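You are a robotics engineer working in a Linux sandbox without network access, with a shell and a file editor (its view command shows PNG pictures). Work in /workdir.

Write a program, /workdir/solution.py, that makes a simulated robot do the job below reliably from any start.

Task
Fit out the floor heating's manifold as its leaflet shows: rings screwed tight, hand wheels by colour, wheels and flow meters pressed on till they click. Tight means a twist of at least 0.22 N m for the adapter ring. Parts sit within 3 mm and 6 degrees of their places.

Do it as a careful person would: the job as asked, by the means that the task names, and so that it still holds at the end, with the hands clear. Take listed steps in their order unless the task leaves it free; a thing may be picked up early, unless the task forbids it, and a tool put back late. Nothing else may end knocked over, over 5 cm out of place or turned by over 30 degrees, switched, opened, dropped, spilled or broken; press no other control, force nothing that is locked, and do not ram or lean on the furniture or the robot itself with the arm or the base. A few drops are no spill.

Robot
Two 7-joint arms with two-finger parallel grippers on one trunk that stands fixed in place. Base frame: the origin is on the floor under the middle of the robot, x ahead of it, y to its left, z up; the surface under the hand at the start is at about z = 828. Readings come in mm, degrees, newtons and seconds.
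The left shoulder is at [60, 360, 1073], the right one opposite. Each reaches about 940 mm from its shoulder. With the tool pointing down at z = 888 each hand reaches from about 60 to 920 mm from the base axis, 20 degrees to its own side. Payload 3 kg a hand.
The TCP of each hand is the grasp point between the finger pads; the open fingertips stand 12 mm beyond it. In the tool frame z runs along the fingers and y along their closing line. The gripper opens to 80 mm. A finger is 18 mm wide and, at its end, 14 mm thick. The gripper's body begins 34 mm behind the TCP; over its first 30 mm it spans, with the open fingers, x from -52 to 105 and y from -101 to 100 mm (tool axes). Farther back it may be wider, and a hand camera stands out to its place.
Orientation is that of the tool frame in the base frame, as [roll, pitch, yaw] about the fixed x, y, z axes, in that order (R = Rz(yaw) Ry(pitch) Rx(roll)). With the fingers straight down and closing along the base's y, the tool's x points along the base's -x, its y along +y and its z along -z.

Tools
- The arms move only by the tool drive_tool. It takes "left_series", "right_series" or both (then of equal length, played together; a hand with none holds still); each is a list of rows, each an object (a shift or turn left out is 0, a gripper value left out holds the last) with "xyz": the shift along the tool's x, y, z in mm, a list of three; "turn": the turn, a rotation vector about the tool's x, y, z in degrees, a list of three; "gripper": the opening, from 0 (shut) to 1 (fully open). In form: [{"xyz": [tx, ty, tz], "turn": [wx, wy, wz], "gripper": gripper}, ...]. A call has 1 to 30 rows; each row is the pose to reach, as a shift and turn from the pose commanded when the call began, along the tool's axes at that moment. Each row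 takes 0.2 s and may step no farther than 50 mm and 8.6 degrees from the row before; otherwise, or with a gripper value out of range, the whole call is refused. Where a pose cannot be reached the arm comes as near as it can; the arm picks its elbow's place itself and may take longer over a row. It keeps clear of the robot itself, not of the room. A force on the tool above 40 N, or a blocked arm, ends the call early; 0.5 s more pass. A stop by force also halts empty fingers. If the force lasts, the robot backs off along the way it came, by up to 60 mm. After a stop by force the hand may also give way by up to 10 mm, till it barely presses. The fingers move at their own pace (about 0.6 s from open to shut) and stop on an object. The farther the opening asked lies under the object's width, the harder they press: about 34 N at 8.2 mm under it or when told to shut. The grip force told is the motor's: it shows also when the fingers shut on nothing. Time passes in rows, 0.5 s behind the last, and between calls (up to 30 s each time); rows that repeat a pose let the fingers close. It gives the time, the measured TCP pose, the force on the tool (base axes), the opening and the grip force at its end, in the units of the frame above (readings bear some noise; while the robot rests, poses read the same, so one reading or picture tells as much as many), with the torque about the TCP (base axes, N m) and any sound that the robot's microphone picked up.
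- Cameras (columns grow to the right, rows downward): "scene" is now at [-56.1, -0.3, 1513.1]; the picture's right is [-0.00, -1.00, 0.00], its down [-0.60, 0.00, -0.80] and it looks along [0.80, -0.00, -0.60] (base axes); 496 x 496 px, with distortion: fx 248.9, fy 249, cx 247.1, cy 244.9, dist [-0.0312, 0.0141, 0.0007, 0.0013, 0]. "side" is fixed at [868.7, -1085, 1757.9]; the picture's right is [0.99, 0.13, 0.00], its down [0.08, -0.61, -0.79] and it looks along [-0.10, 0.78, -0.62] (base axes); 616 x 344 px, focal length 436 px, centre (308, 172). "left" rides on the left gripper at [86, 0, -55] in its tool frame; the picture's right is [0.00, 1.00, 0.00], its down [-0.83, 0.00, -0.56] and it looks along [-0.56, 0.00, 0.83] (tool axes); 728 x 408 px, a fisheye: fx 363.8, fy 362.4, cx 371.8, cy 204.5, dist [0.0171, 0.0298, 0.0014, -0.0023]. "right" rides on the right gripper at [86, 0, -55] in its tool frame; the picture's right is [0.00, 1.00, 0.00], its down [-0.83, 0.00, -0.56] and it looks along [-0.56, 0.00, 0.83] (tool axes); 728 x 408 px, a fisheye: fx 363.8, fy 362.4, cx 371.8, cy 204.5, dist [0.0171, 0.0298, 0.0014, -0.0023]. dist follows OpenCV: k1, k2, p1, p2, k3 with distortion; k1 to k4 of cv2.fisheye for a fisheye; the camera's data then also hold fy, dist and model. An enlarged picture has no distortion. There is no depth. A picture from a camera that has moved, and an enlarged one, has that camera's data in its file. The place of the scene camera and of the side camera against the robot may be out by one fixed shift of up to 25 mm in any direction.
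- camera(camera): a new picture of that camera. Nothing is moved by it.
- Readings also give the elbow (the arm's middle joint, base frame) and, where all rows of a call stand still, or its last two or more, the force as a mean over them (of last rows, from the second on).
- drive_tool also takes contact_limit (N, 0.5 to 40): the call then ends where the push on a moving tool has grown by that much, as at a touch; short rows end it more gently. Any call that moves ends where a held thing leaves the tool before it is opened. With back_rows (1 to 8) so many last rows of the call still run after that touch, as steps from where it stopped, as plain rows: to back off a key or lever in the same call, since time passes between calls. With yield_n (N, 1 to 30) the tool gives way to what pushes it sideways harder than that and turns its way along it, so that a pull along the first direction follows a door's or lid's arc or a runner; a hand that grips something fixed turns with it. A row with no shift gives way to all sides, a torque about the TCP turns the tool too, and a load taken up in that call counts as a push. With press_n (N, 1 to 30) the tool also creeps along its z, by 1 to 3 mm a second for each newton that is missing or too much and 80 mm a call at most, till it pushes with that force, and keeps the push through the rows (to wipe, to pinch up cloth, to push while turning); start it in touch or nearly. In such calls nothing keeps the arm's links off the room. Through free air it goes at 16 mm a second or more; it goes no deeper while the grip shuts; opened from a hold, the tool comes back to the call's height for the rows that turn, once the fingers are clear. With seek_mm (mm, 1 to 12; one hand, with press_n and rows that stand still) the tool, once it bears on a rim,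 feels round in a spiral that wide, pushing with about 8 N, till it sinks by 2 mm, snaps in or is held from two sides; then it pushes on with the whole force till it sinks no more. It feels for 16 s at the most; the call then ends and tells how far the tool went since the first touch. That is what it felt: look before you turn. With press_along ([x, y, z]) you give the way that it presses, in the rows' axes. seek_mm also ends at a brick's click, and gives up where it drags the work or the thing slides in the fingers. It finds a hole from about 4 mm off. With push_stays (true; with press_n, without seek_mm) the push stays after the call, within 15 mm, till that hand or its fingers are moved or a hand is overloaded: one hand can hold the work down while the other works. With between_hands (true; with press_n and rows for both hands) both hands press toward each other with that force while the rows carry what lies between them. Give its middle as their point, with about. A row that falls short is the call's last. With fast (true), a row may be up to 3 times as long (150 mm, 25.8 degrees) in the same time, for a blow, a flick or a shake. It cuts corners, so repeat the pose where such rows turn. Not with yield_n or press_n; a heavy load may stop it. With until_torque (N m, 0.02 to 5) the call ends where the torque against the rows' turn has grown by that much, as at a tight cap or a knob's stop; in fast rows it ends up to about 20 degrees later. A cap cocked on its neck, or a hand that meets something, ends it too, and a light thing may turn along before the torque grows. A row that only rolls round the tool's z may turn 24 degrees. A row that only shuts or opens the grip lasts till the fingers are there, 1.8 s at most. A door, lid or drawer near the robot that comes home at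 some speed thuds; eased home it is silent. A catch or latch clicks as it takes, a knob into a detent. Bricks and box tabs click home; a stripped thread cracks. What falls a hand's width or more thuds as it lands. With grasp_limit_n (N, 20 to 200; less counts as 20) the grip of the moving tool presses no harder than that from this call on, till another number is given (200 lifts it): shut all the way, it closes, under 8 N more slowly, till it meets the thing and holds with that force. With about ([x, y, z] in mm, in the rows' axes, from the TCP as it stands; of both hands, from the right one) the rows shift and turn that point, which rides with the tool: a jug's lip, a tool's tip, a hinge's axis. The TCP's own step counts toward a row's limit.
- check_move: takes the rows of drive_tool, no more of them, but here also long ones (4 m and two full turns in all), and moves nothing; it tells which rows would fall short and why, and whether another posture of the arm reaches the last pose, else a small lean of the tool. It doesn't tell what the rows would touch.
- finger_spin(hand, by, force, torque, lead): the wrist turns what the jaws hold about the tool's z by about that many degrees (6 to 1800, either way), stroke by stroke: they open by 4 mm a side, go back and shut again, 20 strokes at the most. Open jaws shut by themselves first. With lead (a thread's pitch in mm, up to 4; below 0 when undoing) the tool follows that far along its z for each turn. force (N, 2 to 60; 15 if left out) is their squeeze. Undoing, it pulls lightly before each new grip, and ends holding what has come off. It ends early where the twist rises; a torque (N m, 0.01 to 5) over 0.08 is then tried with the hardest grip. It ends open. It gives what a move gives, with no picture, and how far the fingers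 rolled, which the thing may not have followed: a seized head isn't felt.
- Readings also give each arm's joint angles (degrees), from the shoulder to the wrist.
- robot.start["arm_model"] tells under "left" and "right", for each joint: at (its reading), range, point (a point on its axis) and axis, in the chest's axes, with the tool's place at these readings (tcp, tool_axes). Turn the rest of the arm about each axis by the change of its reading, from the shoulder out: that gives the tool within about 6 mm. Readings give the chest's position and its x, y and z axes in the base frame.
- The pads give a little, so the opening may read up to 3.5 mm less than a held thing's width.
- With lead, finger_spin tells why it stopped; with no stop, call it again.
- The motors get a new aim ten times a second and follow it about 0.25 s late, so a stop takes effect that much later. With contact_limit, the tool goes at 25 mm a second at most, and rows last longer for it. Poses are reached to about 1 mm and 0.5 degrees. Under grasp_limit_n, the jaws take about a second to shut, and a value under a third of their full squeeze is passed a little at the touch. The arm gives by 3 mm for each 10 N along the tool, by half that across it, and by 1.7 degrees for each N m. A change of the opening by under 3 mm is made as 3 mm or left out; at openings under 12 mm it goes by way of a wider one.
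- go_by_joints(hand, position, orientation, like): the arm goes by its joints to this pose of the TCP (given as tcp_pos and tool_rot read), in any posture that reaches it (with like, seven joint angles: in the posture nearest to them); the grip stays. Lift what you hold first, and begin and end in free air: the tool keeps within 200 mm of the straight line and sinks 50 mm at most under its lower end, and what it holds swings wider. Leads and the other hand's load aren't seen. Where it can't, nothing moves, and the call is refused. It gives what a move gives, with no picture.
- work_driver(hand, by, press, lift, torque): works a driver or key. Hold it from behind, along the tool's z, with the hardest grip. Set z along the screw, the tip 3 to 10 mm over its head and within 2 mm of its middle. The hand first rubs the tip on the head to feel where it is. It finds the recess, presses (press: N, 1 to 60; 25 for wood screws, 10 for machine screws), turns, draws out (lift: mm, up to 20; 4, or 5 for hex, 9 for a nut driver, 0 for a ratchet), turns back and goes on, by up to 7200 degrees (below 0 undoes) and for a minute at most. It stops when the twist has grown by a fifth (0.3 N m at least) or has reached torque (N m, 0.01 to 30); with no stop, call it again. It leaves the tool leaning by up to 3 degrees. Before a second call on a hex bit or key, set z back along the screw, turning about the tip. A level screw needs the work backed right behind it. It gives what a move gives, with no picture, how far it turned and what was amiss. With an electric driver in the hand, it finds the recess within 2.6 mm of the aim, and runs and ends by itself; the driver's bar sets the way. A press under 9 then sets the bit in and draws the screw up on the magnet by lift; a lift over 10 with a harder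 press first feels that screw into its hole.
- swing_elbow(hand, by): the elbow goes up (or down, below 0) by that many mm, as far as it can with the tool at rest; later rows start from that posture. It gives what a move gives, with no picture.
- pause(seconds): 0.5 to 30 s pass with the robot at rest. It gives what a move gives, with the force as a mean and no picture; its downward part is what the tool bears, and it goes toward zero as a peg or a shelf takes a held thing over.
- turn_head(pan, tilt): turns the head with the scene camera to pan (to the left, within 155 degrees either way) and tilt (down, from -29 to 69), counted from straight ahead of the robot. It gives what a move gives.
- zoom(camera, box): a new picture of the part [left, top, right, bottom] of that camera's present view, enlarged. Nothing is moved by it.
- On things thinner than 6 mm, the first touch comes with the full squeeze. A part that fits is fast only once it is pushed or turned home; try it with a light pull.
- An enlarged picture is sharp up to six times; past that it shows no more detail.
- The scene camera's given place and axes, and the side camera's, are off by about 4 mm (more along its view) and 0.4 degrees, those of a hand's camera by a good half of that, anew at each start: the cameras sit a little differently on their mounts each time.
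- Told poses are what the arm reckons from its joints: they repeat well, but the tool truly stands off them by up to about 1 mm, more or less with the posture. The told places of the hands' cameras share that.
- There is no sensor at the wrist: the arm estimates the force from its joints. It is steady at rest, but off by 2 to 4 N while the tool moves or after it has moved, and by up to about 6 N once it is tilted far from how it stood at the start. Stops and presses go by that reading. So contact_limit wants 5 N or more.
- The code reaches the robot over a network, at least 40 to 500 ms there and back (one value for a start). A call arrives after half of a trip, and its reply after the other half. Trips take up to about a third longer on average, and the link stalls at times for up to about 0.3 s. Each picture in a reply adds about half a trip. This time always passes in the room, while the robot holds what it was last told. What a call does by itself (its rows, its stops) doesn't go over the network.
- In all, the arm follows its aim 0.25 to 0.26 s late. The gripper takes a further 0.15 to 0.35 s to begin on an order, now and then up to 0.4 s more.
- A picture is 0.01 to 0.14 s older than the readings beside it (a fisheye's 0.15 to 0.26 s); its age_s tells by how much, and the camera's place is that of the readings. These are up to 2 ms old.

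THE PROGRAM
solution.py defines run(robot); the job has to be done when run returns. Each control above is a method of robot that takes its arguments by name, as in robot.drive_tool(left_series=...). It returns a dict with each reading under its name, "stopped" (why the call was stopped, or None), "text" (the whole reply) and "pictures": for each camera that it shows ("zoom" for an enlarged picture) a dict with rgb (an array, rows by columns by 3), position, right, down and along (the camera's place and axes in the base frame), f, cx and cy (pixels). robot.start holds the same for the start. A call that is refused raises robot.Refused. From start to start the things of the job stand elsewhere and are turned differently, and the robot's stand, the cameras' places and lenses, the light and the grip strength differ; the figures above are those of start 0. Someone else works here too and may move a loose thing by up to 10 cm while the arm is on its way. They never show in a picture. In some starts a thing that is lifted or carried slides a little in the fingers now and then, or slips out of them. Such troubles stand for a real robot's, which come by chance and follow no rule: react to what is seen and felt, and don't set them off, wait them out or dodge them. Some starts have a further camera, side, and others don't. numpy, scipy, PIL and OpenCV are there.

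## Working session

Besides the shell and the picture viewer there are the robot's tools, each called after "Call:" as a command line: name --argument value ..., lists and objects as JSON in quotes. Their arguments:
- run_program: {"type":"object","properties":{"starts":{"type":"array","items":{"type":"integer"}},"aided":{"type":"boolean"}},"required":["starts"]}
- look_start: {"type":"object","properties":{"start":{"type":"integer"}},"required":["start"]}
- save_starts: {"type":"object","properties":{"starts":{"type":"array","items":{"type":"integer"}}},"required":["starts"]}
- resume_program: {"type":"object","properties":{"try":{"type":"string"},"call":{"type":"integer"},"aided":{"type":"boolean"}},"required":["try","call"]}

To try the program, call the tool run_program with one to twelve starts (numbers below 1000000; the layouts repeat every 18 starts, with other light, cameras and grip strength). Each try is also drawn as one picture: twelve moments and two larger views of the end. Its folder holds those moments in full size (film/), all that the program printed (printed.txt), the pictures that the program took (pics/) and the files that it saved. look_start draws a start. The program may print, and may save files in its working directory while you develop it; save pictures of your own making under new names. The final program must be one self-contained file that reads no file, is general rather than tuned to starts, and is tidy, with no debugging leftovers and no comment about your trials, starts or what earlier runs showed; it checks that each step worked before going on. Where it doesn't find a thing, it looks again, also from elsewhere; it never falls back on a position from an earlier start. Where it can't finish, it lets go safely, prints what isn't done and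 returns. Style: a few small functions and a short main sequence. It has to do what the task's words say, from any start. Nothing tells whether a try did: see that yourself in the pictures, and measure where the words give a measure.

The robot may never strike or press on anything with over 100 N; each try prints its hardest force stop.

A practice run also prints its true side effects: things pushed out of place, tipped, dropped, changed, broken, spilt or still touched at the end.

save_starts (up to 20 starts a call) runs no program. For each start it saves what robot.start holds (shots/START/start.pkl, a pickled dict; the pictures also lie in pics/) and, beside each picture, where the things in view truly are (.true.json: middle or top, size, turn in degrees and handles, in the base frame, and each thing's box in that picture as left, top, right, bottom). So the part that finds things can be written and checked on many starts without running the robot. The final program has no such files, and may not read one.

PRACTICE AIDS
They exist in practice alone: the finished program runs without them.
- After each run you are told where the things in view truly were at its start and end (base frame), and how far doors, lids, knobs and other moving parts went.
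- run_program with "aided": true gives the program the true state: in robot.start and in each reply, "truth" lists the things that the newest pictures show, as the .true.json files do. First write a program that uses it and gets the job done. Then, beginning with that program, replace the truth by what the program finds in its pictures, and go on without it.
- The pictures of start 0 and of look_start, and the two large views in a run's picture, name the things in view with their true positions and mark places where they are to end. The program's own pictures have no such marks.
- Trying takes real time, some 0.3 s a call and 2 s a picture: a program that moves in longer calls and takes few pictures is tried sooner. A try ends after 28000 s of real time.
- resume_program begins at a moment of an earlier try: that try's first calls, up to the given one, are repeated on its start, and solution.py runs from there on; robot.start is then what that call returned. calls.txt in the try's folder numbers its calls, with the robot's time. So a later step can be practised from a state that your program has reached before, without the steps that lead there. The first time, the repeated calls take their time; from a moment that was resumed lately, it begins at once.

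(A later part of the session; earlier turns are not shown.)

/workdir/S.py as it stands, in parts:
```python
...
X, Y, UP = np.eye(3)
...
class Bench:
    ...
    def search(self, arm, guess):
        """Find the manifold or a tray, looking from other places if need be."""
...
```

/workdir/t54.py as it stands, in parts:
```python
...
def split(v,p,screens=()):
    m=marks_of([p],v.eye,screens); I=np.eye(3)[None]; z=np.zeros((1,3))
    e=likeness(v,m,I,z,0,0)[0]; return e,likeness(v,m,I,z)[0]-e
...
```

```bash
cd /workdir && cat src/1_base.py; cat log.py
```

```text
"""Fit out a floor heating manifold: valve inserts, adapter rings, hand wheels, flow meters.

Lengths are in mm, angles in degrees, places in the robot's base frame.
"""
import itertools
from contextlib import suppress
from dataclasses import dataclass, replace
from functools import lru_cache

import cv2
import numpy as np
from scipy.spatial.transform import Rotation

X, Y, UP = np.eye(3)
FLAT = np.array([1.0, 1.0, 0.0])
COUNTER = 828.0
LEAD = 1.5  # of the rings' thread


class Trouble(Exception):
    """A step did not work out."""


class Lost(Trouble):
    """A part has left the fingers."""


def unit(v):
    return v / (np.linalg.norm(v, axis=-1, keepdims=True) + 1e-12)


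def grid(*spans):
    return np.array(list(itertools.product(*(np.linspace(*span) for span in spans))))


def turn(axis, degrees):
    x, y, z = axis
    cross = np.array([[0, -z, y], [z, 0, -x], [-y, x, 0]])
    angle = np.radians(degrees)
    return np.eye(3) + np.sin(angle) * cross + (1 - np.cos(angle)) * cross @ cross


def rotation(vector):
    return Rotation.from_rotvec(vector, degrees=True).as_matrix()


def rotation_vector(matrix):
    return Rotation.from_matrix(matrix).as_rotvec(degrees=True)


def swing(a, b):
    """The rotation vector of the shortest turn from direction a to direction b."""
    axis = np.cross(a, b)
    sine = np.linalg.norm(axis)
    return (axis / sine if sine > 1e-9 else X) * np.degrees(np.arctan2(sine, a @ b))


def bearing(v):
    return np.degrees(np.arctan2(v[1], v[0]))


def tilt_of(direction):
    return np.degrees(np.arccos(np.clip(direction[2], -1, 1)))


def tool_axes(heading, lean=0.0):
    """Fingers down, tips leaning along the heading; the camera is on the side it comes from."""
    return turn(UP, heading) @ np.diag([-1.0, 1.0, -1.0]) @ turn(Y, -lean)


@dataclass(eq=False)
class Pose:
    """A place and axes: of a hand's TCP, or of a thing's middle on the counter (x away, y left)."""
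    origin: np.ndarray
    axes: np.ndarray
    score: float = 0.0

    def place(self, *local):
        return self.origin + self.axes @ np.array(local, float)

    def local(self, point):
        return (point - self.origin) @ self.axes

    def moved(self, matrix, shift):
        return replace(self, origin=matrix @ self.origin + shift, axes=matrix @ self.axes)

    def shifted(self, shift):
        return replace(self, origin=self.origin + shift)

    @property
    def lean(self):
        return tilt_of(-self.axes[:, 2])

    @property
    def heading(self):
        return bearing(-self.axes[:, 0])

    def resembles(self, other):
        return (np.linalg.norm(self.origin - other.origin) < 12
                and np.linalg.norm(rotation_vector(self.axes.T @ other.axes)) < 18)


# ------------------------------------------------------------------------------- the things

@dataclass(frozen=True)
class Shape:
    """A round thing.

    Bands are (from, to, radius, radius, colour), lines drawn on it (height, radius), and the
    bore is (height, radius, colour). Seals are the heights of black O-rings that tell its ends
    apart. Tilts are those at which it can rest. Grips are the heights down to which the
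    fingertips may reach. It slides in by `depth`, and then rests `proud` above its seat.
    """
    name: str
    colour: str
    bands: tuple
    lines: tuple = ()
    bore: tuple = (0, 0, None)
    seals: tuple = ()
    tilts: tuple = (0,)
    grips: tuple = ()
    depth: float = 0.0
    proud: float = 0.0
    clicks: bool = False
    doubt: float = 1.15  # a lower likeness than this is taken for something else

    @property
    def height(self):
        return self.bands[-1][1]

    @property
    def radius(self):
        return max(max(band[2:4]) for band in self.bands)

    def colours(self, tilt):
        """The bands' colours. One that mirrors looks like the floor as long as it stands."""
        mirrored = self.colour if tilt > 20 else None
        return np.array([mirrored if band[4] == "mirror" else band[4] for band in self.bands], object)

    def heart(self, tilt):
        """The height of the middle of its main colour."""
        return np.mean([band[:2] for band, colour in zip(self.bands, self.colours(tilt))
                        if colour == self.colour])

    def sag(self, tilt):
        """How far it reaches below its foot at a tilt."""
        sine, cosine = np.sin(np.radians(tilt)), np.cos(np.radians(tilt))
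        return max(b[2 + end] * sine - b[end] * cosine for b in self.bands for end in (0, 1))

    def radius_at(self, h):
        heights = [v for band in self.bands for v in (band[0], band[1] - 1e-6)]
        return np.interp(h, heights, [r for band in self.bands for r in band[2:4]], -1, -1)


INSERT = Shape("valve insert", "steel",
               ((0, 1.6, 6.6, 7.8, "mirror"), (1.6, 20, 7.8, 7.8, "mirror"),
                (20, 23, 11.8, 11.8, "steel"), (23, 36, 7.7, 7.7, "steel"), (36, 41, 1.5, 1.5, "steel")),
               lines=((5.2, 7.9), (7, 7.9), (12.2, 7.9), (14, 7.9)), seals=(6.1, 13.1),
               tilts=(0, 78.7), grips=(26,), depth=20, doubt=0.85)
RING = Shape("adapter ring", "black", ((0, 16, 17.6, 17.6, "black"),), lines=((0, 13.7),),
             bore=(16, 8.5, None), tilts=(0, 180, 90), grips=(3, 10), depth=10, proud=4)
METER = Shape("flow meter", "red",
              ((0, 15, 6.3, 6.3, "brass"), (15, 29, 12.1, 12.1, "red"), (29, 62.5, 7.9, 7.9, None)),
              lines=((5.9, 6.4), (7.1, 6.4), (36, 7.9), (42, 7.9), (48, 7.9), (54, 7.9)),
              tilts=(0, 97.4), grips=(32, 18), depth=14, clicks=True, proud=1.5, doubt=0.87)
WHEELS = {colour: Shape(colour + " hand wheel", colour,
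                        ((0, 35, 21.6, 20.2, colour), (35, 40, 20.2, 18.2, colour)), ((0, 18.2),),
                        tilts=(0, 180, 92.3), grips=(17,), depth=8, clicks=True, proud=1.2)
          for colour in ("red", "yellow", "green", "blue")}
SPIGOT = Shape("spigot", None, ((0, 16, 12.5, 12.5, "brass"),), bore=(16, 8.25, "bore"))
SOCKET = Shape("socket", None, ((0, 16, 12.3, 12.3, "brass"),), ((16, 8.4),), (13.8, 6.95, "bore"))


@dataclass(eq=False)
class Part:
    """A round thing at a place: the middle of its lower end and the direction to its upper."""
    shape: Shape
    foot: np.ndarray
    axis: np.ndarray
    score: float = 0.0

    def at(self, height):
        return self.foot + height * self.axis

    @property
    def middle(self):
        return self.at(self.shape.height / 2)

    @property
    def tilt(self):
        return tilt_of(self.axis)

    def moved(self, matrix, shift):
        return replace(self, foot=matrix @ self.foot + shift, axis=matrix @ self.axis)

    def seen_from(self, pose):
        return self.moved(pose.axes.T, -pose.origin @ pose.axes)

    def carried_by(self, pose):
        return self.moved(pose.axes, pose.origin)


@dataclass(eq=False)
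class Tray(Pose):
    name: str = ""
    HALF, FLOOR, RIM = np.array([99.0, 130.0]), 4.0, 12.5
    CUPS = {"green tray": [(48.3, y, 11.5, 18) for y in (96, 32, -32, -96)],
            "white tray": [(x, y, 10.3, 16) for x, y in
                           ((49.5, -45), (-20.4, -45), (19.6, -98), (-55.3, -98))]}
    REPEATS = ()

    def holds(self, point):
        return bool(np.all(abs(self.local(point)[:2]) < self.HALF))

    def cups(self):
        return [Part(Shape("cup", None, ((0, top, r, r, None),)), self.place(x, y, 0), UP)
                for x, y, r, top in self.CUPS[self.name]]

    def corners(self, inset=0.0):
        x, y = self.HALF - inset
        return [self.place(a * x, b * y, self.RIM) for a, b in ((1, 1), (1, -1), (-1, -1), (-1, 1))]

    def marks(self, eye):
        corners, edges, spots = self.corners(), [], []
        for a, b in zip(corners, np.roll(corners, -1, 0)):
            out = np.cross(UP, unit(b - a))
            line = np.linspace(a, b, 40)[3:-3]
            if (eye - a) @ out > 0.35 * (eye - a) @ UP:
                line = line - 3.5 * out - (self.RIM - 2) * UP
            edges += [[*point, *unit(b - a)] for point in line]
            spots += [[*point + off * out, weight / 28] for point in line[2::5] for off, weight in
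                      ((-45, 0.3), (-12, 0.3), (-2.5, 0.4), (2.5, -0.6), (9, -0.4))]
        return Marks(np.array(edges), {self.name: np.array(spots)})


@dataclass(eq=False)
class Manifold(Pose):
    """Stations count from left to right; `fitted` lists (shape, station) of what is on it."""
    fitted: tuple = ()
    name = "manifold"
    ACROSS = (93.0, 31.0, -31.0, -93.0)
    BACK, FRONT = 42.0, -36.2
    REPEATS = (-62.0, 62.0)  # shifted sideways by these, it looks much the same

    def seat(self, shape, station):
        """A part as it sits when it is home."""
        x, z = {SPIGOT: (self.BACK, 64), INSERT: (self.BACK, 60), RING: (self.BACK, 72),
                SOCKET: (self.FRONT, 48), METER: (self.FRONT, 49)}.get(shape, (self.BACK, 79))
        return Part(shape, self.place(x, self.ACROSS[station], z), UP)

    def parts(self):
        own = itertools.product((SPIGOT, SOCKET), range(4))
        return [self.seat(shape, station) for shape, station in (*own, *self.fitted)]

    def marks(self, eye):
        marks = marks_of(self.parts(), eye)
        bars = np.array([[*self.place(x, sign * y, z), weight / 20]
                         for x, z in ((self.FRONT, 46), (self.BACK, 59)) for sign in (-1, 1)
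                         for y, weight in ((62, 0.5), (114, 1), (142, -1), (165, -1))])
        marks.spots["brass"] = np.vstack([marks.spots.get("brass", bars[:0]), bars])
        return marks

# ---- dev logging
import time as _t, traceback as _tb, pickle as _pk, os as _os, sys as _sys, json as _js
np.set_printoptions(precision=1, suppress=True, linewidth=200)
_LOG = open("log.txt", "w"); _S = dict(n=0, clock=0, depth=0)
def _log(*a): print(f"[{_S['n']:4d} {_S['clock']:4.0f}]" + "  " * _S['depth'], *a, file=_LOG, flush=True)
def _d(x):
    if isinstance(x, Option): return f"<opt {x.cost:.1f} at {x.pose.origin} h{x.pose.heading:.0f} lean{x.pose.lean:.0f} span{x.span:.0f}+{x.slack:.0f}>"
    if isinstance(x, Part): return f"<{x.shape.name} {x.foot} t{x.tilt:.0f} b{bearing(x.axis):.0f} s{x.score:.2f}>"
    if isinstance(x, Pose): return f"<{x.origin} y{bearing(x.axes[:,0]):.1f} s{x.score:.2f}>"
    if isinstance(x, Arm): return x.side
    if isinstance(x, Shape): return x.name
    if isinstance(x, View): return "view"
    if isinstance(x, (list, tuple)): return "[" + " ".join(map(_d, x[:6])) + "]"
    if isinstance(x, float): return f"{x:.2f}"
    return str(x)[:60]
def _wrap(cls, name, after=None, before=True):
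    if not hasattr(cls, name): return
    f = getattr(cls, name)
    def g(self, *a, **k):
        if before: _log(name, *map(_d, a)); _S['depth'] += 1
        try: r = f(self, *a, **k)
        except Trouble as e:
            if not getattr(e, 'told', 0): e.told = 1; _log("TROUBLE", e, _S.get('last', '').replace('\n', ' | ') if 'get there' in str(e) else ''); _S['drops'] or print("TROUBLE", _S['n'], name, str(e)[:70])
            raise
        finally: _S['depth'] -= before
        if after and not (name == 'sightings' and a[4][0] == 112): _log(" =" if before else name, after(self, r, *a))
        return r
    g.__name__ = name
    setattr(cls, name, g)
for _n in "fit pick lay_down put_in screw_tight bring_near".split(): _wrap(Fitter, _n)
_wrap(Arm, "press_home", lambda s, r: f"{s.pose.origin} F{s.force}", False)
_wrap(Arm, 'feel_in', None, False)
for _n in "fetch confirm get_bearings".split(): _wrap(Fitter, _n, None, False)
_wrap(Arm, "get_clear", None, False)
_wrap(Bench, "view_manifold", lambda s, r, *a: _d(s.manifold), False)
_wrap(Bench, "search", lambda s, r, *a: _d(r), False)
_wrap(Bench, "calibrate", lambda s, r, a: f"{a.fix}", False)
_wrap(Bench, "survey", lambda s, r, a, sh: " ".join(f"{p.shape.name[:3]}{p.foot[:2].round()}t{p.tilt:.0f}:{p.score:.2f}" for p in s.loose[a]), False)
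_wrap(Bench, "sightings", lambda s, r, a, v, sh, c, reach, *x: " ".join(f"{p.shape.name[:3]}{p.middle[:2].round()}t{p.tilt:.0f}b{bearing(p.axis):.0f}:{p.score:.2f}" for p in r) + f" r{reach[0]}", False)
_wrap(Arm, "feel_to", lambda s, r, g, *a: f"{r} miss {s.pose.origin - g.origin} F{s.force}", False)
_wrap(Arm, "set_jaws", lambda s, r, *a: f"{float(a[0]):.0f} w{s.width} F{s.force}", False)
_fit_part, _choose, _persist = fit_part, Bench.choose, Fitter.persist
def fit_part(view, part, *a, **k):
    r = _fit_part(view, part, *a, **k)
    who = _sys._getframe(1).f_code.co_name
    if who == "refit_part": who = _sys._getframe(2).f_code.co_name
    if who in ("pick", "confirm", "check_aim"): _log(f"see/{who} d{r.middle - part.middle} turn {np.linalg.norm(swing(part.axis, r.axis)):.1f} s{r.score:.2f}")
    return r
_refit_held = refit_held
def refit_held(view, part, y):
    r = _refit_held(view, part, y)
    _log(f"see/held d{r.middle - part.middle} foot{r.foot - part.foot} turn {swing(part.axis, r.axis) @ y:.1f} s{r.score:.2f}")
    return r
def _ch(s, arm, o, purpose):
    r = _choose(s, arm, o, purpose)
    if purpose != "look": _log("choose", purpose, _d(r))
    return r
Bench.choose = _ch
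_free_way = free_way
def free_way(arm, goal, blocks):
    try: return _free_way(arm, goal, blocks)
    except Trouble:
        _pk.dump((arm.side, arm.joints, arm.pose.origin, arm.pose.axes, arm.width, goal.origin, goal.axes, blocks), open(f"way_{_S['n']}.pkl", "wb")); raise
_SHAPES = {s.name: s for s in (INSERT, RING, METER, *WHEELS.values())}
def _save(job):
    m = job.manifold; st = lambda p: (p.origin, p.axes)
    plain = {k: v for k, v in vars(job).items() if k not in ('left', 'right', 'arms', 'manifold', 'trays', 'loose', 'supplies', 'strays')}
    _pk.dump(dict(step=_S['step'], n=_S['n'], plain=plain, m=st(m), fitted=[(s.name, k) for s, k in m.fitted], start=_S['start'],
                  trays={a.side: (*st(t), t.name) for a, t in job.trays.items()}, fix={a.side: a.fix for a in job.arms}), open(f"ck_{_S['n']}.pkl", "wb"))
def _load(job, c):
    vars(job).update(c['plain'])
    job.manifold = Manifold(*c['m'], fitted=tuple((_SHAPES[n], k) for n, k in c['fitted']))
    for a in job.arms:
        a.fix = c['fix'][a.side][:3]; o, ax, col = c['trays'][a.side]; job.trays[a] = Tray(o, ax, name=col)
def _per(job, step, *a):
    if _sys._getframe(1).f_code.co_name != 'run': return _persist(job, step, *a)
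    _S['job'] = job; _S['step'] = _S.get('step', 0) + 1; c = _S.get('ck')
    if c and _S['step'] == 1: _load(job, c)
    if c and _S['step'] <= c['step']: return
    if _S['step'] > _S.get('until', 99): raise SystemExit
    if _S['drops'] and 11 <= _S['step'] <= 18 and (RING, a[-1]) not in job.manifold.fitted: return _log('-- skipped', _S['step'])
    try: _persist(job, step, *a)
    except Trouble as e:
        if not _S['drops']: raise
        _log("-- GAVE UP step", _S['step'], e); print("GAVE UP", _S['step'], e); return
    _save(job); _log("-- done step", _S['step']); _S['dropped'] = None
Fitter.persist = _per
def _inject(name, k):
    plan = _S.get('drops', {}).get(str(_S.get('step')))
    if name != 'drive_tool' or not plan or 'job' not in _S: return
    for arm in _S['job'].arms:
        rows = k.get(arm.side + '_series')
        if rows and arm.held and len(rows) > 1 and 'xyz' in rows[0]:
            plan[0] -= 1
            if plan[0] == -1:
                i = int(plan[1] * (len(rows) - 1))
                rows += [dict(rows[-1]) for _ in range(8)]
                for n, row in enumerate(rows):
                    if n >= i: row['gripper'] = (arm.width + 7) / 80 if n < i + 4 else 0
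                _S['dropped'] = arm.held.shape.name; _log('INJECT drop', arm.pose.origin, '->', arm.pose.place(*rows[i]['xyz']), i, len(rows) - 8)
class _Robot:
    def __init__(s, r): s._r = r; s.start = _S['start']; s.start.update({k: v for k, v in r.start.items() if k != 'pictures'}); s.Refused = r.Refused
    def __getattr__(s, name):
        def call(**k):
            _inject(name, k)
            r = getattr(s._r, name)(**k); _S['n'] += 1; _S['clock'] = r.get('clock', _S['clock'])
            h = k.get('hand') or ('left' if 'left_series' in k else 'right')
            extra = [l for l in r['text'].split('\n') if not l.startswith(('left_', 'right_', 'chest', 'head pan', 'clock', 'left joints', 'right joints', 'stopped', 'stops so'))]
            odd = r['stopped'] and 'contact_limit' not in k
            _S['last'] = r['text']
            if name == 'camera' and _S.get('dropped') and r.get('truth'):
                t = [t for t in (r['truth']['things'] if isinstance(r['truth'], dict) else r['truth']) if t['name'] == _S['dropped'] and t['centre'][2] < 900]
                t = [(*map(round, x['centre']), x['tilt']) for x in t]
                if t and t != _S.get('told'): _log('TRUTH', t); _S['told'] = t
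            who = {_sys._getframe(i).f_code.co_name for i in (3, 4, 5)}
            if name != 'camera' and (extra or odd or name == 'go_by_joints' or 'press_n' in k or 'press_home' in who or ('bring_near' in who and ('shift' in who or 'feel_to' in who)) or 'until_torque' in k):
                _log("*", name, r[h + '_tcp_pos'], r[h + '_tool_rot'], 'F', r[h + '_force'], 'M', r[h + '_moment'], 'w', r[h + '_width'], 'g', r[h + '_grip_force'], 'q4', r[h + '_joint angles'][3], (r['stopped'] or '')[-130:], extra)
            return r
        return call
_run = run
def run(robot):
    t = _t.time(); _S['start'] = {k: v for k, v in robot.start.items() if k != 'pictures'}
    opt = _js.load(open('/workdir/opt.json'))
    _S['until'] = opt.get('until', 99); _S['drops'] = opt.get('drops', {})
    if _S['drops'] == 'random':
        g = np.random.default_rng(int(abs(sum(robot.start['left_tcp_pos'])) * 10) + opt.get('seed', 0))
        _S['drops'] = {str(k): [1, g.uniform(0, 0.9)] for k in opt['steps']}; _log(_S['drops'])
    if robot.start['clock'] > 0:
        _S['ck'] = c = _pk.load(open('/workdir/runs/' + opt['ck'], 'rb')); _S['start'] = dict(c['start']); _S['n'] = c['n']
    try: _run(_Robot(robot))
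    except SystemExit: pass
    except Exception: _log(_tb.format_exc()); print("CRASH", _tb.format_exc()[-400:])
    print("real", round(_t.time() - t), "cpu", round(_t.process_time()), "sim", _S['clock'])
```

```bash
cd /workdir && cat src/2_vision.py src/3_find.py
```

```text
# ----------------------------------------------------------------------------------- seeing

COLOURS = {  # hue, its tolerance, range of saturation, range of brightness
    "red": (1, 11, 0.6, 2, 0.07, 2), "yellow": (52, 9, 0.58, 2, 0.25, 2),
    "green": (124, 22, 0.45, 2, 0.12, 2), "blue": (223, 25, 0.5, 2, 0.07, 2),
    "brass": (38, 15, 0.62, 2, 0.1, 2), "bore": (0, 999, -1, 2, -1, 0.1),
    "black": (0, 999, -1, 0.24, -1, 0.26), "steel": (0, 999, -1, 0.32, 0.2, 2),
    "wood": (24, 9, 0.38, 0.76, 0.1, 2), "pad": (0, 999, -1, 2, -1, 0.26),
    "green tray": (140, 30, 0.25, 2, -1, 2), "white tray": (0, 999, -1, 0.28, 0.3, 2)}


def blur(image, sigma):
    return cv2.GaussianBlur(image, (0, 0), sigma) if sigma else image


def above(value, limit, softness):
    return np.clip(0.5 + (value - limit) / softness, 0, 1)


class View:
    """A hand camera's picture; `fix` is a shift of the camera along its own axes."""

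    def __init__(self, picture, fix=(0, 0, 0)):
        self.picture = picture
        self.axes = np.array([picture[key] for key in ("right", "down", "along")], float)
        self.eye = picture["position"] + fix @ self.axes
        self.rgb = np.asarray(picture["rgb"], np.float32) / 255
        self.free = np.ones(self.rgb.shape[:2], np.float32)
        self.maps = {("free", 0): self.free}

    def hide(self, corners):
        """Disregard what lies behind a solid with these corners."""
        cv2.fillConvexPoly(self.free, cv2.convexHull(self.pixels(corners).astype(np.int32)), 0)

    def pixels(self, points):
        picture = self.picture
        x, y, z = np.moveaxis((points - self.eye) @ self.axes.T, -1, 0)
        k, r = picture["dist"], np.sqrt(x * x + y * y) + 1e-9
        t = np.arctan2(r, z)
        s = t * t
        gain = t * (1 + s * (k[0] + s * (k[1] + s * (k[2] + s * k[3])))) / r
        return np.stack([picture["cx"] + picture["f"] * gain * x,
                         picture["cy"] + picture["fy"] * gain * y], -1)

    def shows(self, points, margin=3):
        uv = self.pixels(points)
        return np.all((uv > margin) & (uv < np.array(self.rgb.shape[1::-1]) - margin), -1)

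    def map(self, name, sigma=0):
        """How much each pixel has of a colour, or of "edges" or "stripes"."""
        if (name, sigma) not in self.maps:
            self.maps[name, sigma] = (blur(self.map(name), sigma) if sigma else
                                      self.colour(name) if name in COLOURS else getattr(self, name)())
        return self.maps[name, sigma]

    def colour(self, name):
        hue, spread, pale, vivid, dark, bright = COLOURS[name]
        h, s, v = cv2.split(cv2.cvtColor(blur(self.rgb, 1.0), cv2.COLOR_RGB2HSV))
        s = s * v / (v + 0.02)
        return (above(spread, abs((h - hue + 180) % 360 - 180), 6) * above(s, pale, 0.14)
                * above(vivid, s, 0.14) * above(v, dark, 0.08) * above(bright, v, 0.08) * self.free)

    def stripes(self):
        """Where there is a thin dark line on a lighter ground."""
        grey = blur(self.rgb.mean(2), 0.7)
        ground = cv2.morphologyEx(grey, cv2.MORPH_CLOSE, np.ones((7, 7)))
        return above((ground - grey) / (ground + 0.05), 0.22, 0.25) * self.free

    def edges(self):
        """The strength of edges, as vectors at twice the angle across them."""
        smooth = blur(self.rgb, 0.9)
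        gx, gy = (cv2.Sobel(smooth, -1, *order, scale=0.125) for order in ((1, 0), (0, 1)))
        xx, yy, xy = (gx * gx).sum(2), (gy * gy).sum(2), (gx * gy).sum(2)
        faint = 0.002 + 0.03 * blur(smooth.mean(2), 4)
        energy = np.sqrt((xx + yy + faint ** 2) * (blur(xx + yy, 2.5) + faint ** 2))
        return np.dstack([xx - yy, 2 * xy]) * (self.free / energy)[..., None]

    def sample(self, name, points, sigma=0):
        """The map's values at a grid (rows, columns, 3) of points."""
        uv = self.pixels(points).astype(np.float32)
        return cv2.remap(self.map(name, sigma), uv, None, cv2.INTER_LINEAR)


@dataclass
class Marks:
    """What a thing should look like.

    Edges are rows of point and tangent; spots are, for each colour, rows of point and weight.
    """
    edges: np.ndarray
    spots: dict


def cross_axes(axis, towards):
    side = np.cross(axis, towards)
    side = unit(side if side @ side > 1e-6 else np.cross(axis, X + 0.1 * Y))
    return side, np.cross(side, axis)


def cast(part, starts, directions, steps, shrink=0.0):
    """At which height rays first enter a part, whether they do, and where."""
    points = starts[:, None] + steps[:, None] * directions[:, None] - part.foot
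    h = points @ part.axis
    r = np.sqrt(np.maximum((points * points).sum(2) - h * h, 0))
    within = r < part.shape.radius_at(h) - shrink
    first = np.arange(len(h)), within.argmax(1)
    return h[first], within.any(1), points[first] + part.foot


def unhidden(points, eye, parts, reach=60):
    """Which points no part hides from the eye."""
    rays, free = unit(eye - points), np.ones(len(points), bool)
    for part in parts:
        near = free & (np.linalg.norm(np.cross(rays, part.middle - points), axis=1)
                       < np.hypot(part.shape.height / 2, part.shape.radius))
        free[near] = ~cast(part, points[near], rays[near], np.arange(0.8, reach, 1.5), 0.15)[1]
    return free


def outline(part, eye):
    """Points and tangents of those edges of a part that can be seen from the eye."""
    shape, points, tangents = part.shape, [], []
    side, front = cross_axes(part.axis, eye - part.middle)
    circles = {(band[end], band[2 + end]) for band in shape.bands for end in (0, 1)}
    for h, r in [shape.bore[:2], *circles, *shape.lines]:
        angles = np.linspace(0, 2 * np.pi, int(2.6 * r), endpoint=False)[:, None]
        points += [part.at(h) + r * (np.cos(angles) * front + np.sin(angles) * side)]
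        tangents += [np.cos(angles) * side - np.sin(angles) * front]
    for (low, high, r0, r1, _), sign in itertools.product(shape.bands, (-1, 1)):
        cosine = min(r0 / max((eye - part.middle) @ front, 1e-6), 1)
        out = cosine * front + sign * np.sqrt(1 - cosine ** 2) * side
        a, b = part.at(low) + r0 * out, part.at(high) + r1 * out
        count = int(np.linalg.norm(np.cross(unit(a - eye), b - a)) / 2.2)
        points += [a + (np.arange(count)[:, None] + 0.5) / max(count, 1) * (b - a)]
        tangents += [np.tile(unit(b - a), (count, 1))]
    bore, points, tangents = len(points[0]), np.vstack(points), np.vstack(tangents)
    seen = unhidden(points, eye, [part])
    seen[:bore] = (eye - part.at(shape.height)) @ part.axis > 0
    return np.column_stack([points, tangents])[seen]


def seal_spots(part, eye):
    """Points on the O-rings of a part (weight > 0) and beside them (< 0)."""
    front = cross_axes(part.axis, eye - part.middle)[1]
    return np.array([[*part.at(h + off) + part.shape.radius_at(h) * turn(part.axis, angle) @ front,
                      weight / 14] for h in part.shape.seals for angle in range(-45, 46, 15)
                     for off, weight in ((0, 1), (-3.2, -0.5), (3.2, -0.5))])


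def colour_spots(part, eye):
    """Points that should show a colour (weight > 0) or should not show the main one (< 0)."""
    shape, gaze = part.shape, unit(part.middle - eye)
    side, along = cross_axes(gaze, part.axis)
    step, reach = max(shape.radius / 5, 2), np.hypot(shape.height / 2, shape.radius)
    u, v = np.meshgrid(*(np.arange(-(size // step) - 3, size // step + 4) * step
                         for size in (shape.radius, reach)))
    plane = part.middle + u.reshape(-1, 1) * side + v.reshape(-1, 1) * along
    h, hit, points = cast(part, plane, unit(plane - eye), np.arange(-reach, reach, 1.2))
    colours = shape.colours(part.tilt)[np.searchsorted([band[1] for band in shape.bands[:-1]], h)]
    rays, mouth = plane - eye, part.at(shape.bore[0]) - eye
    off = rays * (mouth @ part.axis / (rays @ part.axis + 1e-9))[:, None] - mouth
    if mouth @ part.axis < 0:
        colours[np.linalg.norm(off, axis=1) < shape.bore[1]] = shape.bore[2]
    points, spots = np.where(hit[:, None], points, plane), {}
    for colour in set(colours[hit]) - {None}:
        own = hit & (colours == colour)
        weights = own / np.sqrt(own.sum() * np.sum(hit & colours.astype(bool)))
        if colour == shape.colour:
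            grown = cv2.dilate(own.reshape(u.shape).astype(np.uint8), np.ones((5, 5)))
            halo = (grown.ravel() > 0) & ~hit
            weights = weights - halo / max(halo.sum(), 1)
        spots[colour] = np.column_stack([points, weights])[weights != 0]
    if shape.seals and part.tilt > 20:
        spots["stripes"] = seal_spots(part, eye)
    return spots


def marks_of(parts, eye, screens=()):
    """The marks of some parts, without those that they or the screens hide from each other."""
    edges, spots = [], {}
    for part in parts:
        others = [other for other in (*parts, *screens) if other is not part]
        rows = outline(part, eye)
        edges.append(rows[unhidden(rows[:, :3], eye, others, 90)])
        for colour, rows in colour_spots(part, eye).items():
            spots.setdefault(colour, []).append(rows[unhidden(rows[:, :3], eye, others, 90)])
    spots = {colour: np.vstack(rows) for colour, rows in spots.items()}
    total = sum(np.maximum(rows[:, 3], 0).sum() for rows in spots.values())
    return Marks(np.vstack(edges), {colour: rows * [1, 1, 1, 1 / max(total, 0.3)]
                                    for colour, rows in spots.items() if len(rows)})


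def colour_likeness(view, spots, matrices, shifts, sigma):
    return sum(view.sample(colour, rows[:, :3] @ matrices + shifts[:, None], sigma) @ rows[:, 3]
               for colour, rows in spots.items())


def likeness(view, marks, matrices, shifts, sigma=0, colour_share=1.0):
    """How well the picture agrees with the marks, for each of many small moves of them."""
    shown = view.shows(marks.edges[:, :3])
    if shown.sum() < 12:
        return np.zeros(len(shifts))
    points, tangents = np.hsplit(marks.edges[shown], 2)
    dx, dy = unit(view.pixels(points + 0.1 * tangents) - view.pixels(points)).T
    wanted = np.column_stack([dy * dy - dx * dx, -2 * dx * dy]) / len(shown)
    matrices = matrices.transpose(0, 2, 1)
    edges = view.sample("edges", points @ matrices + shifts[:, None], sigma)
    colours = colour_likeness(view, marks.spots, matrices, shifts, sigma)
    return np.einsum("ijk,jk->i", edges, wanted) + colour_share * colours


def fit(view, marks, pivot, slides, turns=(), finest=0.15, stiffness=0.0):
    """Search, coarse to fine, the move of the marks that suits the picture best.

    Slides are vectors as long as the search is wide; turns likewise are rotation vectors about
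    the pivot. Returns the move as matrix and shift, and its score.
    """
    slides, turns = np.reshape(slides, (-1, 3)), np.reshape(turns, (-1, 3))
    count, widest = len(slides) + len(turns), np.linalg.norm(slides, axis=1).max()
    half = 3 if count < 4 else 2
    offsets = grid(*[(-1, 1, 2 * half + 1)] * count)
    scale = view.picture["f"] / np.linalg.norm(pivot - view.eye)
    best, span = np.zeros(count), 1.0
    while True:
        tries, step = best + span * offsets, span * widest / half
        matrices = rotation(tries[:, len(slides):] @ turns)
        shifts = pivot - matrices @ pivot + tries[:, :len(slides)] @ slides
        sigma = min((0, 1, 2, 4, 8), key=lambda s: abs(s - 0.4 * step * scale))
        scores = likeness(view, marks, matrices, shifts, sigma, min(step / 1.5, 1))
        k = np.argmax(scores - stiffness * (tries ** 2).sum(1))
        if step < finest:
            return matrices[k], shifts[k], likeness(view, marks, matrices[[k]], shifts[[k]])[0]
        best, span = tries[k], span * (0.4 if half == 3 else 0.5)


def fit_part(view, part, slides, turns=(), screens=(), plain=False, **options):
    marks = Marks(outline(part, view.eye), {}) if plain else marks_of([part], view.eye, screens)
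    matrix, shift, score = fit(view, marks, part.middle, slides, turns, **options)
    return replace(part.moved(matrix, shift), score=score)


def scan(view, marks, pivot, reach, step, yaws=(0,), most=1):
    """The level moves, within reach, at which the colours of the marks suit best."""
    gx, gy = np.meshgrid(*(np.arange(-size, size + 1, step) for size in reach))
    offsets = gx.reshape(-1, 1) * X + gy.reshape(-1, 1) * Y
    every = {colour: 1 + len(rows) // 140 for colour, rows in marks.spots.items()}
    spots = {colour: rows[::every[colour]] * [1, 1, 1, every[colour]]
             for colour, rows in marks.spots.items()}
    sigma = 2 if step * view.picture["f"] > 4 * np.linalg.norm(pivot - view.eye) else 1
    matrices = [turn(UP, yaw) for yaw in yaws]
    scores = np.array([colour_likeness(view, spots, m.T, offsets + pivot - m @ pivot, sigma)
                       for m in matrices])
    best = scores.max(0).reshape(gx.shape).astype(np.float32)
    peaks = np.flatnonzero((best == cv2.dilate(best, np.ones((7, 7)))) & (best > 0.15))
    moves = []
    for k in peaks[np.argsort(-best.ravel()[peaks])][:most]:
        matrix = matrices[scores[:, k].argmax()]
        moves.append((matrix, offsets[k] + pivot - matrix @ pivot))
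    return moves


def refit_stand(view, stand, span=6.0):
    marks = stand.marks(view.eye)
    matrix, shift, score = fit(view, marks, stand.origin, [span * X, span * Y], [span * UP / 2.4])
    return replace(stand.moved(matrix, shift), score=score)


def likeliest(things):
    return max(things, key=lambda thing: thing.score)


def find_stand(view, guess, reach):
    """Look for the manifold or a tray within reach of a guess."""
    moves = scan(view, guess.marks(view.eye), guess.origin, reach, 6, np.arange(-24, 25, 4), 3)
    best = likeliest([refit_stand(view, guess, 9),
                      *(refit_stand(view, guess.moved(*move), 9) for move in moves)])
    alike = [refit_stand(view, best.shifted(y * best.axes[:, 1]), 9) for y in guess.REPEATS]
    return refit_stand(view, likeliest([best, *alike]), 3)


def resting(shape, view, point, tilt, heading, floor_at):
    """The part at rest whose heart is seen where the point is."""
    axis = turn(UP, heading) @ turn(Y, tilt) @ UP
    heart = point
    for _ in range(2):
        z = floor_at(heart) + shape.sag(tilt) + shape.heart(tilt) * axis[2]
        heart = view.eye + (point - view.eye) * (z - view.eye[2]) / (point - view.eye)[2]
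    return Part(shape, heart - shape.heart(tilt) * axis, axis)


def refit_part(view, part, span=4.0, screens=(), finest=0.15):
    turns = [] if abs(part.axis[2]) > 0.9 else [2.5 * span * UP]
    return fit_part(view, part, [span * X, span * Y], turns, screens, finest=finest)


def refit_held(view, part, closing):
    """A part between the jaws, by its edges. It has slid along only if that suits much better."""
    still, *slid = (fit_part(view, replace(part, foot=part.at(h)), [1.5 * part.axis], plain=True)
                    for h in (0, -12, -9, -6, -4, 4, 7))
    if likeliest(slid).score > still.score + 0.12:
        part = likeliest(slid)
    ray = unit(part.middle - view.eye)
    return fit_part(view, part, [2.5 * ray, 4 * np.cross(closing, ray)], [7 * closing],
                    plain=True, stiffness=0.15)


def recognise(view, shape, point, floor_at, screens, tilts):
    """The way of resting in which a part at this point of the picture suits it best."""
    best, slender = None, shape.height > 3 * shape.radius
    for tilt in tilts:
        lying = 0 < tilt < 180
        if lying and best and best.score > shape.doubt + 0.5:
            break
        guesses = [resting(shape, view, point, tilt, heading, floor_at)
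                   for heading in (range(0, 360, 24) if lying else (0,))]
        rough = [fit_part(view, guess, [9 * X, 9 * Y], screens=screens, finest=1.5)
                 for guess in guesses]
        for guess in sorted(rough, key=lambda part: -part.score)[:3 if slender else None]:
            part = refit_part(view, guess, 6, screens, 1)
            part = resting(shape, view, part.at(shape.heart(tilt)), tilt, bearing(part.axis), floor_at)
            part = refit_part(view, part, 2, screens)
            if best is None or part.score > best.score + 0.15 * (tilt not in shape.tilts):
                best = part
    return best


def glimpses(view, shape, centre, reach):
    """Points within reach of a centre at which the colours suggest a part, the likeliest first."""
    guess = Part(shape, centre, UP)
    moves = scan(view, marks_of([guess], view.eye), centre, reach, 4, most=20)
    return [guess.at(shape.heart(0)) + shift for _, shift in moves]


def pad_marks(hand, width):
    """The black pads on the grey fingers, as the hand's camera sees them."""
    edges, spots = [], []
    for sign in (-1, 1):
        def at(outward, along):
            return hand.place(9, sign * (width / 2 + outward), along)

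        for a, b in ((at(1, 9.3), at(8, 9.3)), (at(9.05, 8), at(9.05, -5)),
                     (at(14.2, 8), at(14.2, -5)), (at(7.5, -6.5), at(0.3, -13.6))):
            edges += [[*point, *unit(b - a)] for point in np.linspace(a, b, 12)]
        spots += [[*at(outward, along), weight / 12] for along in (-3, 2, 7)
                  for outward, weight in ((2, 1), (7, 1), (11.6, -2))]
    return Marks(np.array(edges), {"pad": np.array(spots)})


def camera_fix(picture, hand, width):
    """How far a hand's camera is off its told place, by its view of the pads; and the likeness."""
    view, fits = View(picture), []
    ray = unit(hand.origin - view.eye)
    axes = np.array([*cross_axes(ray, hand.axes[:, 2]), ray])
    for start in grid((-3, 3, 2), (-3, 3, 2), (-4, 4, 2)) @ axes:
        _, shift, score = fit(view, pad_marks(hand.shifted(start), width), hand.origin, 4 * axes,
                              finest=0.04)
        fits.append((-view.axes @ (start + shift), score))
    return max(fits, key=lambda found: found[1])


def wood_ends(view, start, direction, length):
    """How far the bare counter is seen to go on from a point."""
    points = start + np.arange(length)[:, None] * direction
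    other = (view.sample("wood", points[None])[0] < 0.4) & view.shows(points)
    solid = np.convolve(other, np.ones(10), "valid") > 9.5
    return solid.argmax() if solid.any() else length


def find_leaflet(view, tray):
    """The nearest corner of the foot of the leaflet's easel, which stands left of a tray."""
    rows, side = np.arange(-40, 41, 10), Tray.HALF[1] + 4
    gaps = [side + wood_ends(view, tray.place(x, side, 0), tray.axes[:, 1], 150) for x in rows]
    slope = np.clip(np.median(np.subtract(gaps[4:], gaps[:-4])) / 40, -0.25, 0.25)
    edge = Pose(tray.place(0, np.median(gaps), 0), turn(UP, np.degrees(slope)) @ tray.axes)
    line = np.array([edge.place(x, 8, 0) for x in range(-165, 165)])
    hidden = 1 - view.sample("free", line[None])[0]
    other = 0.5 - view.sample("wood", line[None])[0] - 0.5 * hidden
    fits = np.convolve(other, np.r_[[-3] * 12, [1] * 192, [-3] * 12], "valid")
    return replace(edge, origin=line[fits.argmax() + 12] - 8 * edge.axes[:, 1])


def collar_colours(view, manifold):
    """The colour that is marked round each spigot."""
    rim = [r * turn(UP, angle) @ X for angle in range(0, 360, 10) for r in (14, 16)]
    spigots = [manifold.seat(SPIGOT, station) for station in range(4)]
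    collars = np.array([spigot.at(-5) + rim for spigot in spigots])
    seen = [unhidden(points, view.eye, spigots) for points in collars]
    shares = {colour: (view.sample(colour, collars) * seen).sum(1) for colour in WHEELS}
    return max(itertools.permutations(WHEELS),
               key=lambda order: sum(shares[colour][k] for k, colour in enumerate(order)))
```

```bash
cd /workdir && ls runs | tail -12; python3 t69.py 042 | head -100
```

```text
041_start36013
041_start54002
041_start72008
041_start90014
042_start108
042_start109
042_start112
042_start115
042_start116
042_start119
042_start120
042_start123
ins 112s4@63 0/11 drop(-22,327,107) at(-22,328,24)t0 ok1
ins 119s4@68 1/12 drop(15,324,119) at(-1,299,24)t0 ok2
ins 119s6@164 3/8 drop(12,293,126) at(-38,293,16)t76 ok1
ins 120s6@193 7/10 drop(-47,274,155) at(-59,271,28)t89 FAIL9
ins 115s4@67 2/12 drop(69,272,127) at(66,283,24)t0 ok1
ins 109s6@144 11/20 drop(-4,268,133) at(-13,333,16)t78 ok1
ins 109s4@69 5/13 drop(28,216,151) at(25,178,12)t78 ok1
ins 123s4@68 6/12 drop(22,137,161) at(54,205,24)t0 ok1
ins 112s6@133 7/11 drop(-11,131,184) at(18,71,12)t78 FAIL9
ins 115s6@135 5/9 drop(1,130,177) at(20,68,12)t78 FAIL9
ins 108s4@71 5/11 drop(-2,124,162) at(7,74,12)t78 ok1
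ins 116s4@97 8/13 drop(2,96,179) at(8,62,12)t78 ok1
ins 120s4@93 8/12 drop(-41,73,179) at(-101,25,12)t78 ok1
ring 120s10@598 5/20 drop(-79,338,100) at(-77,326,12)t180 ok2
ring 108s7@389 1/13 drop(-102,308,98) at(-105,279,12)t0 ok2
ring 119s8@272 1/11 drop(-51,302,98) at(-50,281,12)t0 ok1
ring 115s7@352 0/3 drop(14,301,117) at(15,302,12)t0 ok5
ring 109s7@209 0/12 drop(-30,294,85) at(-29,293,12)t0 ok1
ring 119s7@231 0/11 drop(-75,283,85) at(-74,283,12)t0 ok1
ring 112s7@357 0/11 drop(-78,280,85) at(-78,280,12)t0 ok1
ring 120s9@551 4/9 drop(-62,276,126) at(-61,270,12)t0 ok1
ring 109s9@289 5/15 drop(-34,270,130) at(-32,255,12)t0 ok1
ring 123s8@418 4/13 drop(-19,262,129) at(-15,230,34)t24 ok1
ring 115s9@550 5/13 drop(4,243,139) at(3,237,12)t0 ok1
ring 112s8@397 3/12 drop(-70,241,118) at(-69,248,12)t0 ok1
ring 108s9@492 6/15 drop(-74,232,140) at(-69,218,12)t0 ok1
ring 120s7@278 3/12 drop(-51,229,119) at(-52,234,21)t136 ok3
ring 108s8@447 0/9 drop(-76,222,86) at(-76,222,12)t0 ok1
ring 108s10@538 0/8 drop(21,207,95) at(16,203,18)t158 ok2
ring 123s7@374 3/11 drop(-32,184,123) at(-39,227,19)t26 ok1
ring 116s7@437 5/11 drop(-40,101,152) at(-56,222,12)t0 ok1
ring 123s9@468 8/12 drop(-16,71,183) at(0,0,0)tNone ok1
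ring 109s8@253 8/12 drop(-49,71,174) at(-88,-23,-820)t0 ok1
ring 119s9@316 5/8 drop(-30,59,185) at(6,78,8)t180 ok1
ring 112s9@439 6/9 drop(-28,51,188) at(-5,58,18)t90 ok1
ring 116s8@476 9/14 drop(-54,48,169) at(-120,-7,8)t0 ok1
ring 115s8@439 9/12 drop(-41,43,185) at(-40,70,64)t134 ok7
ring 116s9@525 0/6 drop(-121,-6,82) at(-120,-18,8)t0 ok1
wheel 119s16@623 0/3 drop(65,-330,130) at(59,-335,24)t0 ok1
wheel 108s16@1000 0/14 drop(17,-326,99) at(17,-326,24)t0 ok1
wheel 116s16@807 0/11 drop(59,-311,101) at(58,-310,24)t0 ok1
wheel 120s16@1068 2/14 drop(78,-308,161) at(79,-307,24)t0 ok1
wheel 109s16@608 8/20 drop(63,-293,100) at(51,-295,24)t0 ok1
wheel 108s17@1052 1/10 drop(-89,-287,111) at(-91,-291,24)t0 ok1
wheel 115s17@959 0/12 drop(-120,-283,98) at(-119,-283,24)t0 ok1
wheel 112s17@841 4/13 drop(-76,-263,113) at(-79,-274,24)t0 ok1
wheel 108s18@1103 0/8 drop(27,-254,98) at(26,-254,24)t0 ok1
wheel 120s15@969 0/10 drop(-9,-250,100) at(-9,-251,24)t0 ok3
wheel 108s15@765 0/10 drop(-79,-231,99) at(-81,-232,24)t0 ok8
wheel 120s18@1116 1/8 drop(55,-206,116) at(42,-183,27)t24 ok4
wheel 119s17@672 5/14 drop(-15,-204,143) at(3,-183,22)t92 ok1
wheel 116s18@953 1/7 drop(9,-201,120) at(1,-169,22)t92 ok1
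wheel 115s18@1006 1/12 drop(-37,-195,109) at(-38,-200,30)t17 ok1
wheel 112s18@893 1/7 drop(12,-195,120) at(5,-156,27)t71 FAIL9
wheel 116s17@857 4/9 drop(-30,-166,155) at(-18,-167,22)t98 ok1
wheel 123s16@769 4/11 drop(0,-163,146) at(1,-155,28)t70 FAIL9
wheel 109s18@798 5/10 drop(13,-156,197) at(-13,-191,34)t92 ok7
wheel 115s16@862 5/11 drop(-45,-130,157) at(-1,622,-808)t0 FAIL8
wheel 109s17@660 8/13 drop(-26,-109,176) at(2,-157,26)t156 FAIL9
wheel 123s17@865 8/12 drop(-36,-102,201) at(2,-12,20)t180 FAIL9
wheel 119s18@764 6/8 drop(-20,-75,205) at(2,-44,20)t180 FAIL9
wheel 123s18@982 6/8 drop(-28,-60,205) at(2,-82,20)t180 FAIL9
wheel 112s16@731 10/13 drop(-38,-44,196) at(-1115,170,-806)t92 FAIL9
```

```bash
cd /workdir && cat > step.py <<'E'
import sys,re
run,step=sys.argv[1],int(sys.argv[2])
L=open(f'runs/{run}/log.txt').read().split('\n')
idx={}
for i,l in enumerate(L):
    m=re.search(r'-- (done step|GAVE UP step|skipped) (\d+)',l)
    if m: idx[int(m.group(2))]=i
a=idx.get(step-1,0); b=idx.get(step,len(L)-1)
pat=sys.argv[3] if len(sys.argv)>3 else '.'
for l in L[a+1:b+1]:
    if re.search(pat,l): print(l[:230])
E
python3 step.py 042_start115 6 | head -70
```

```text
[ 123  194] fit valve insert 0
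[ 125  197]   survey ada[575. 277.]t0:2.05 ada[572. 331.]t0:2.05 ada[566. 395.]t0:2.04 ada[577. 197.]t0:2.02 val[628. 268.]t0:1.52
[ 125  197]   pick left <opt 0.2 at [627.5 268.1 870. ] h-0 lean0 span15+16>
[ 127  200]     see/pick d[ 0.4 -0.1  0. ] turn 0.0 s1.63
[ 130  206]     feel_to False miss [0.4 0.1 0.3] F[0.6 0.1 1.7]
[ 134  211]     set_jaws 0 w13.9 F[ 1.4 -1.7  2.3]
[ 135  212]   put_in left 0
[ 135  212]     choose fit the valve insert <opt 0.0 at [639.5  77.4 926. ] h-20 lean0 span15+10>
[ 135  212]     INJECT drop [627.7 268.3 934.3] -> [ 593.3  107.  1004.8] 5 9
[ 136  217]     * drive_tool [579.4, 42.6, 1034.2] [-179.8, 0.4, 160.1] F [1.2, -0.2, 0.2] M [0.01, -0.02, -0.02] w 0.0 g 28.8 q4 108.5  ['heard: thud']
[ 136  217]     TROUBLE the valve insert has slipped out of the fingers 
[ 136  217] fit valve insert 0
[ 138  220]   TRUTH [(623, 49, 840, 78)]
[ 140  223]   sightings val[458. 289.]t0b0:0.63 val[463. 179.]t0b0:0.48 val[463. 212.]t0b0:0.44 val[462. 125.]t0b0:0.51 r130
[ 142  226]   sightings  r20
[ 144  229]   sightings  r20
[ 146  231]   sightings val[549. 177.]t0b0:0.63 val[580. 211.]t79b83:0.30 val[570. 276.]t0b0:0.40 val[571. 339.]t79b-122:0.40 r130
[ 148  234]   sightings  r20
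[ 150  238]   sightings  r130
[ 152  242]   sightings val[687. 418.]t79b-146:0.51 val[645. 347.]t79b155:0.35 val[645. 373.]t0b0:0.28 val[636. 338.]t79b-175:0.29 r130
[ 154  246]   sightings val[ 463. -168.]t0b0:0.70 val[ 573. -210.]t0b0:0.49 val[ 511. -209.]t0b0:0.51 val[ 564. -210.]t0b0:0.46 r130
[ 156  250]   sightings  r20
[ 156  250]   survey ada[575. 277.]t0:2.06 ada[572. 332.]t0:2.05 ada[566. 395.]t0:2.04 ada[578. 198.]t0:2.00
[ 156  250]   TROUBLE no valve insert is to be found 
[ 157  251] fit valve insert 0
[ 161  257]   sightings val[446. 289.]t0b0:0.55 val[451. 149.]t79b92:0.61 val[445. 121.]t0b0:0.44 val[443. 263.]t79b-1:0.73 r130
[ 163  261]   sightings val[423. 234.]t62b4:0.54 r20
[ 165  264]   sightings val[437. 168.]t62b0:0.60 r20
[ 167  267]   sightings val[437. 287.]t62b-0:0.71 r20
[ 169  272]   sightings val[490. 137.]t0b0:0.32 r130
[ 171  275]   sightings  r130
[ 173  278]   sightings val[571. 385.]t0b0:0.58 val[593. 404.]t0b0:0.38 r130
[ 175  281]   sightings  r20
[ 177  284]   sightings val[456.  -1.]t0b0:0.57 val[453. -71.]t79b174:0.56 val[ 453. -128.]t79b169:0.39 val[476.  59.]t79b7:0.46 r130
[ 179  288]   sightings val[435. -27.]t79b96:0.42 r20
[ 181  291]   sightings val[434. -57.]t79b-97:0.36 val[434. -87.]t79b96:0.47 r20
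[ 181  291]   survey ada[572. 332.]t0:2.07 ada[566. 395.]t0:2.05 ada[575. 277.]t0:2.03 ada[577. 198.]t0:2.01
[ 181  291]   TROUBLE no valve insert is to be found 
[ 182  294] fit valve insert 0
[ 186  300]   sightings val[456. 268.]t0b0:0.55 val[458. 201.]t0b0:0.48 val[459. 158.]t0b0:0.50 val[456. 142.]t0b0:0.43 r130
[ 188  303]   sightings  r20
[ 190  306]   sightings  r130
[ 192  309]   sightings val[462. 435.]t0b0:0.52 val[458. 411.]t0b0:0.50 val[462. 322.]t0b0:0.50 val[462. 299.]t0b0:0.52 r130
[ 194  313]   sightings  r20
[ 196  315]   sightings  r20
[ 198  318]   sightings val[691. 417.]t79b-120:0.63 val[648. 373.]t0b0:0.35 val[647. 350.]t79b147:0.34 val[647. 350.]t79b149:0.36 r130
[ 200  322]   sightings  r20
[ 202  326]   sightings val[456.  24.]t0b0:0.63 val[ 456. -144.]t0b0:0.47 val[458. -13.]t0b0:0.39 val[ 455. -118.]t0b0:0.46 r130
[ 204  330]   sightings  r20
[ 204  330]   survey ada[572. 332.]t0:2.10 ada[575. 278.]t0:2.08 ada[566. 395.]t0:2.05 ada[578. 197.]t0:2.03
[ 204  330]   TROUBLE no valve insert is to be found 
[ 205  331] fit valve insert 0
[ 209  336]   sightings val[453. 169.]t0b0:0.61 val[464. 236.]t79b-1:0.51 val[454. 296.]t0b0:0.55 val[470. 430.]t79b-4:0.59 r130
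[ 211  340]   sightings val[438. 178.]t62b-1:0.78 r20
[ 213  344]   sightings  r20
[ 215  346]   sightings val[439. 295.]t62b0:0.61 r20
[ 217  350]   sightings val[461. 177.]t0b0:0.60 val[461. 177.]t0b0:0.60 val[463. 254.]t0b0:0.41 r130
[ 219  353]   sightings  r20
[ 221  356]   sightings val[462. 444.]t0b0:0.63 val[525. 403.]t79b-67:0.42 r130
[ 223  359]   sightings  r20
[ 225  362]   sightings val[585. 408.]t79b-93:0.44 val[581. 332.]t79b-168:0.49 val[688. 418.]t79b-121:0.58 val[621. 411.]t79b-94:0.37 r130
[ 227  365]   sightings  r20
[ 229  369]   sightings val[458. -82.]t0b0:0.66 val[461. 169.]t0b0:0.66 val[456. -89.]t0b0:0.69 val[ 456. -120.]t0b0:0.60 r130
[ 231  372]   sightings val[435. -88.]t79b97:0.47 val[436. -58.]t79b-95:0.31 r20
[ 233  377]   sightings  r20
[ 235  380]   sightings val[ 436. -137.]t79b-96:0.58 val[ 436. -106.]t79b96:0.59 r20
[ 235  380]   survey ada[566. 396.]t0:2.08 ada[572. 332.]t0:2.07 ada[575. 278.]t0:2.06 ada[577. 198.]t0:1.94
[ 235  380]   TROUBLE no valve insert is to be found 
[ 236  384] fit valve insert 0
[ 240  390]   sightings val[462. 342.]t0b0:0.59 val[463. 371.]t0b0:0.42 val[463. 408.]t0b0:0.46 val[463. 408.]t0b0:0.47 r130Exception ignored on flushing sys.stdout:
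BrokenPipeError: [Errno 32] Broken pipe
```

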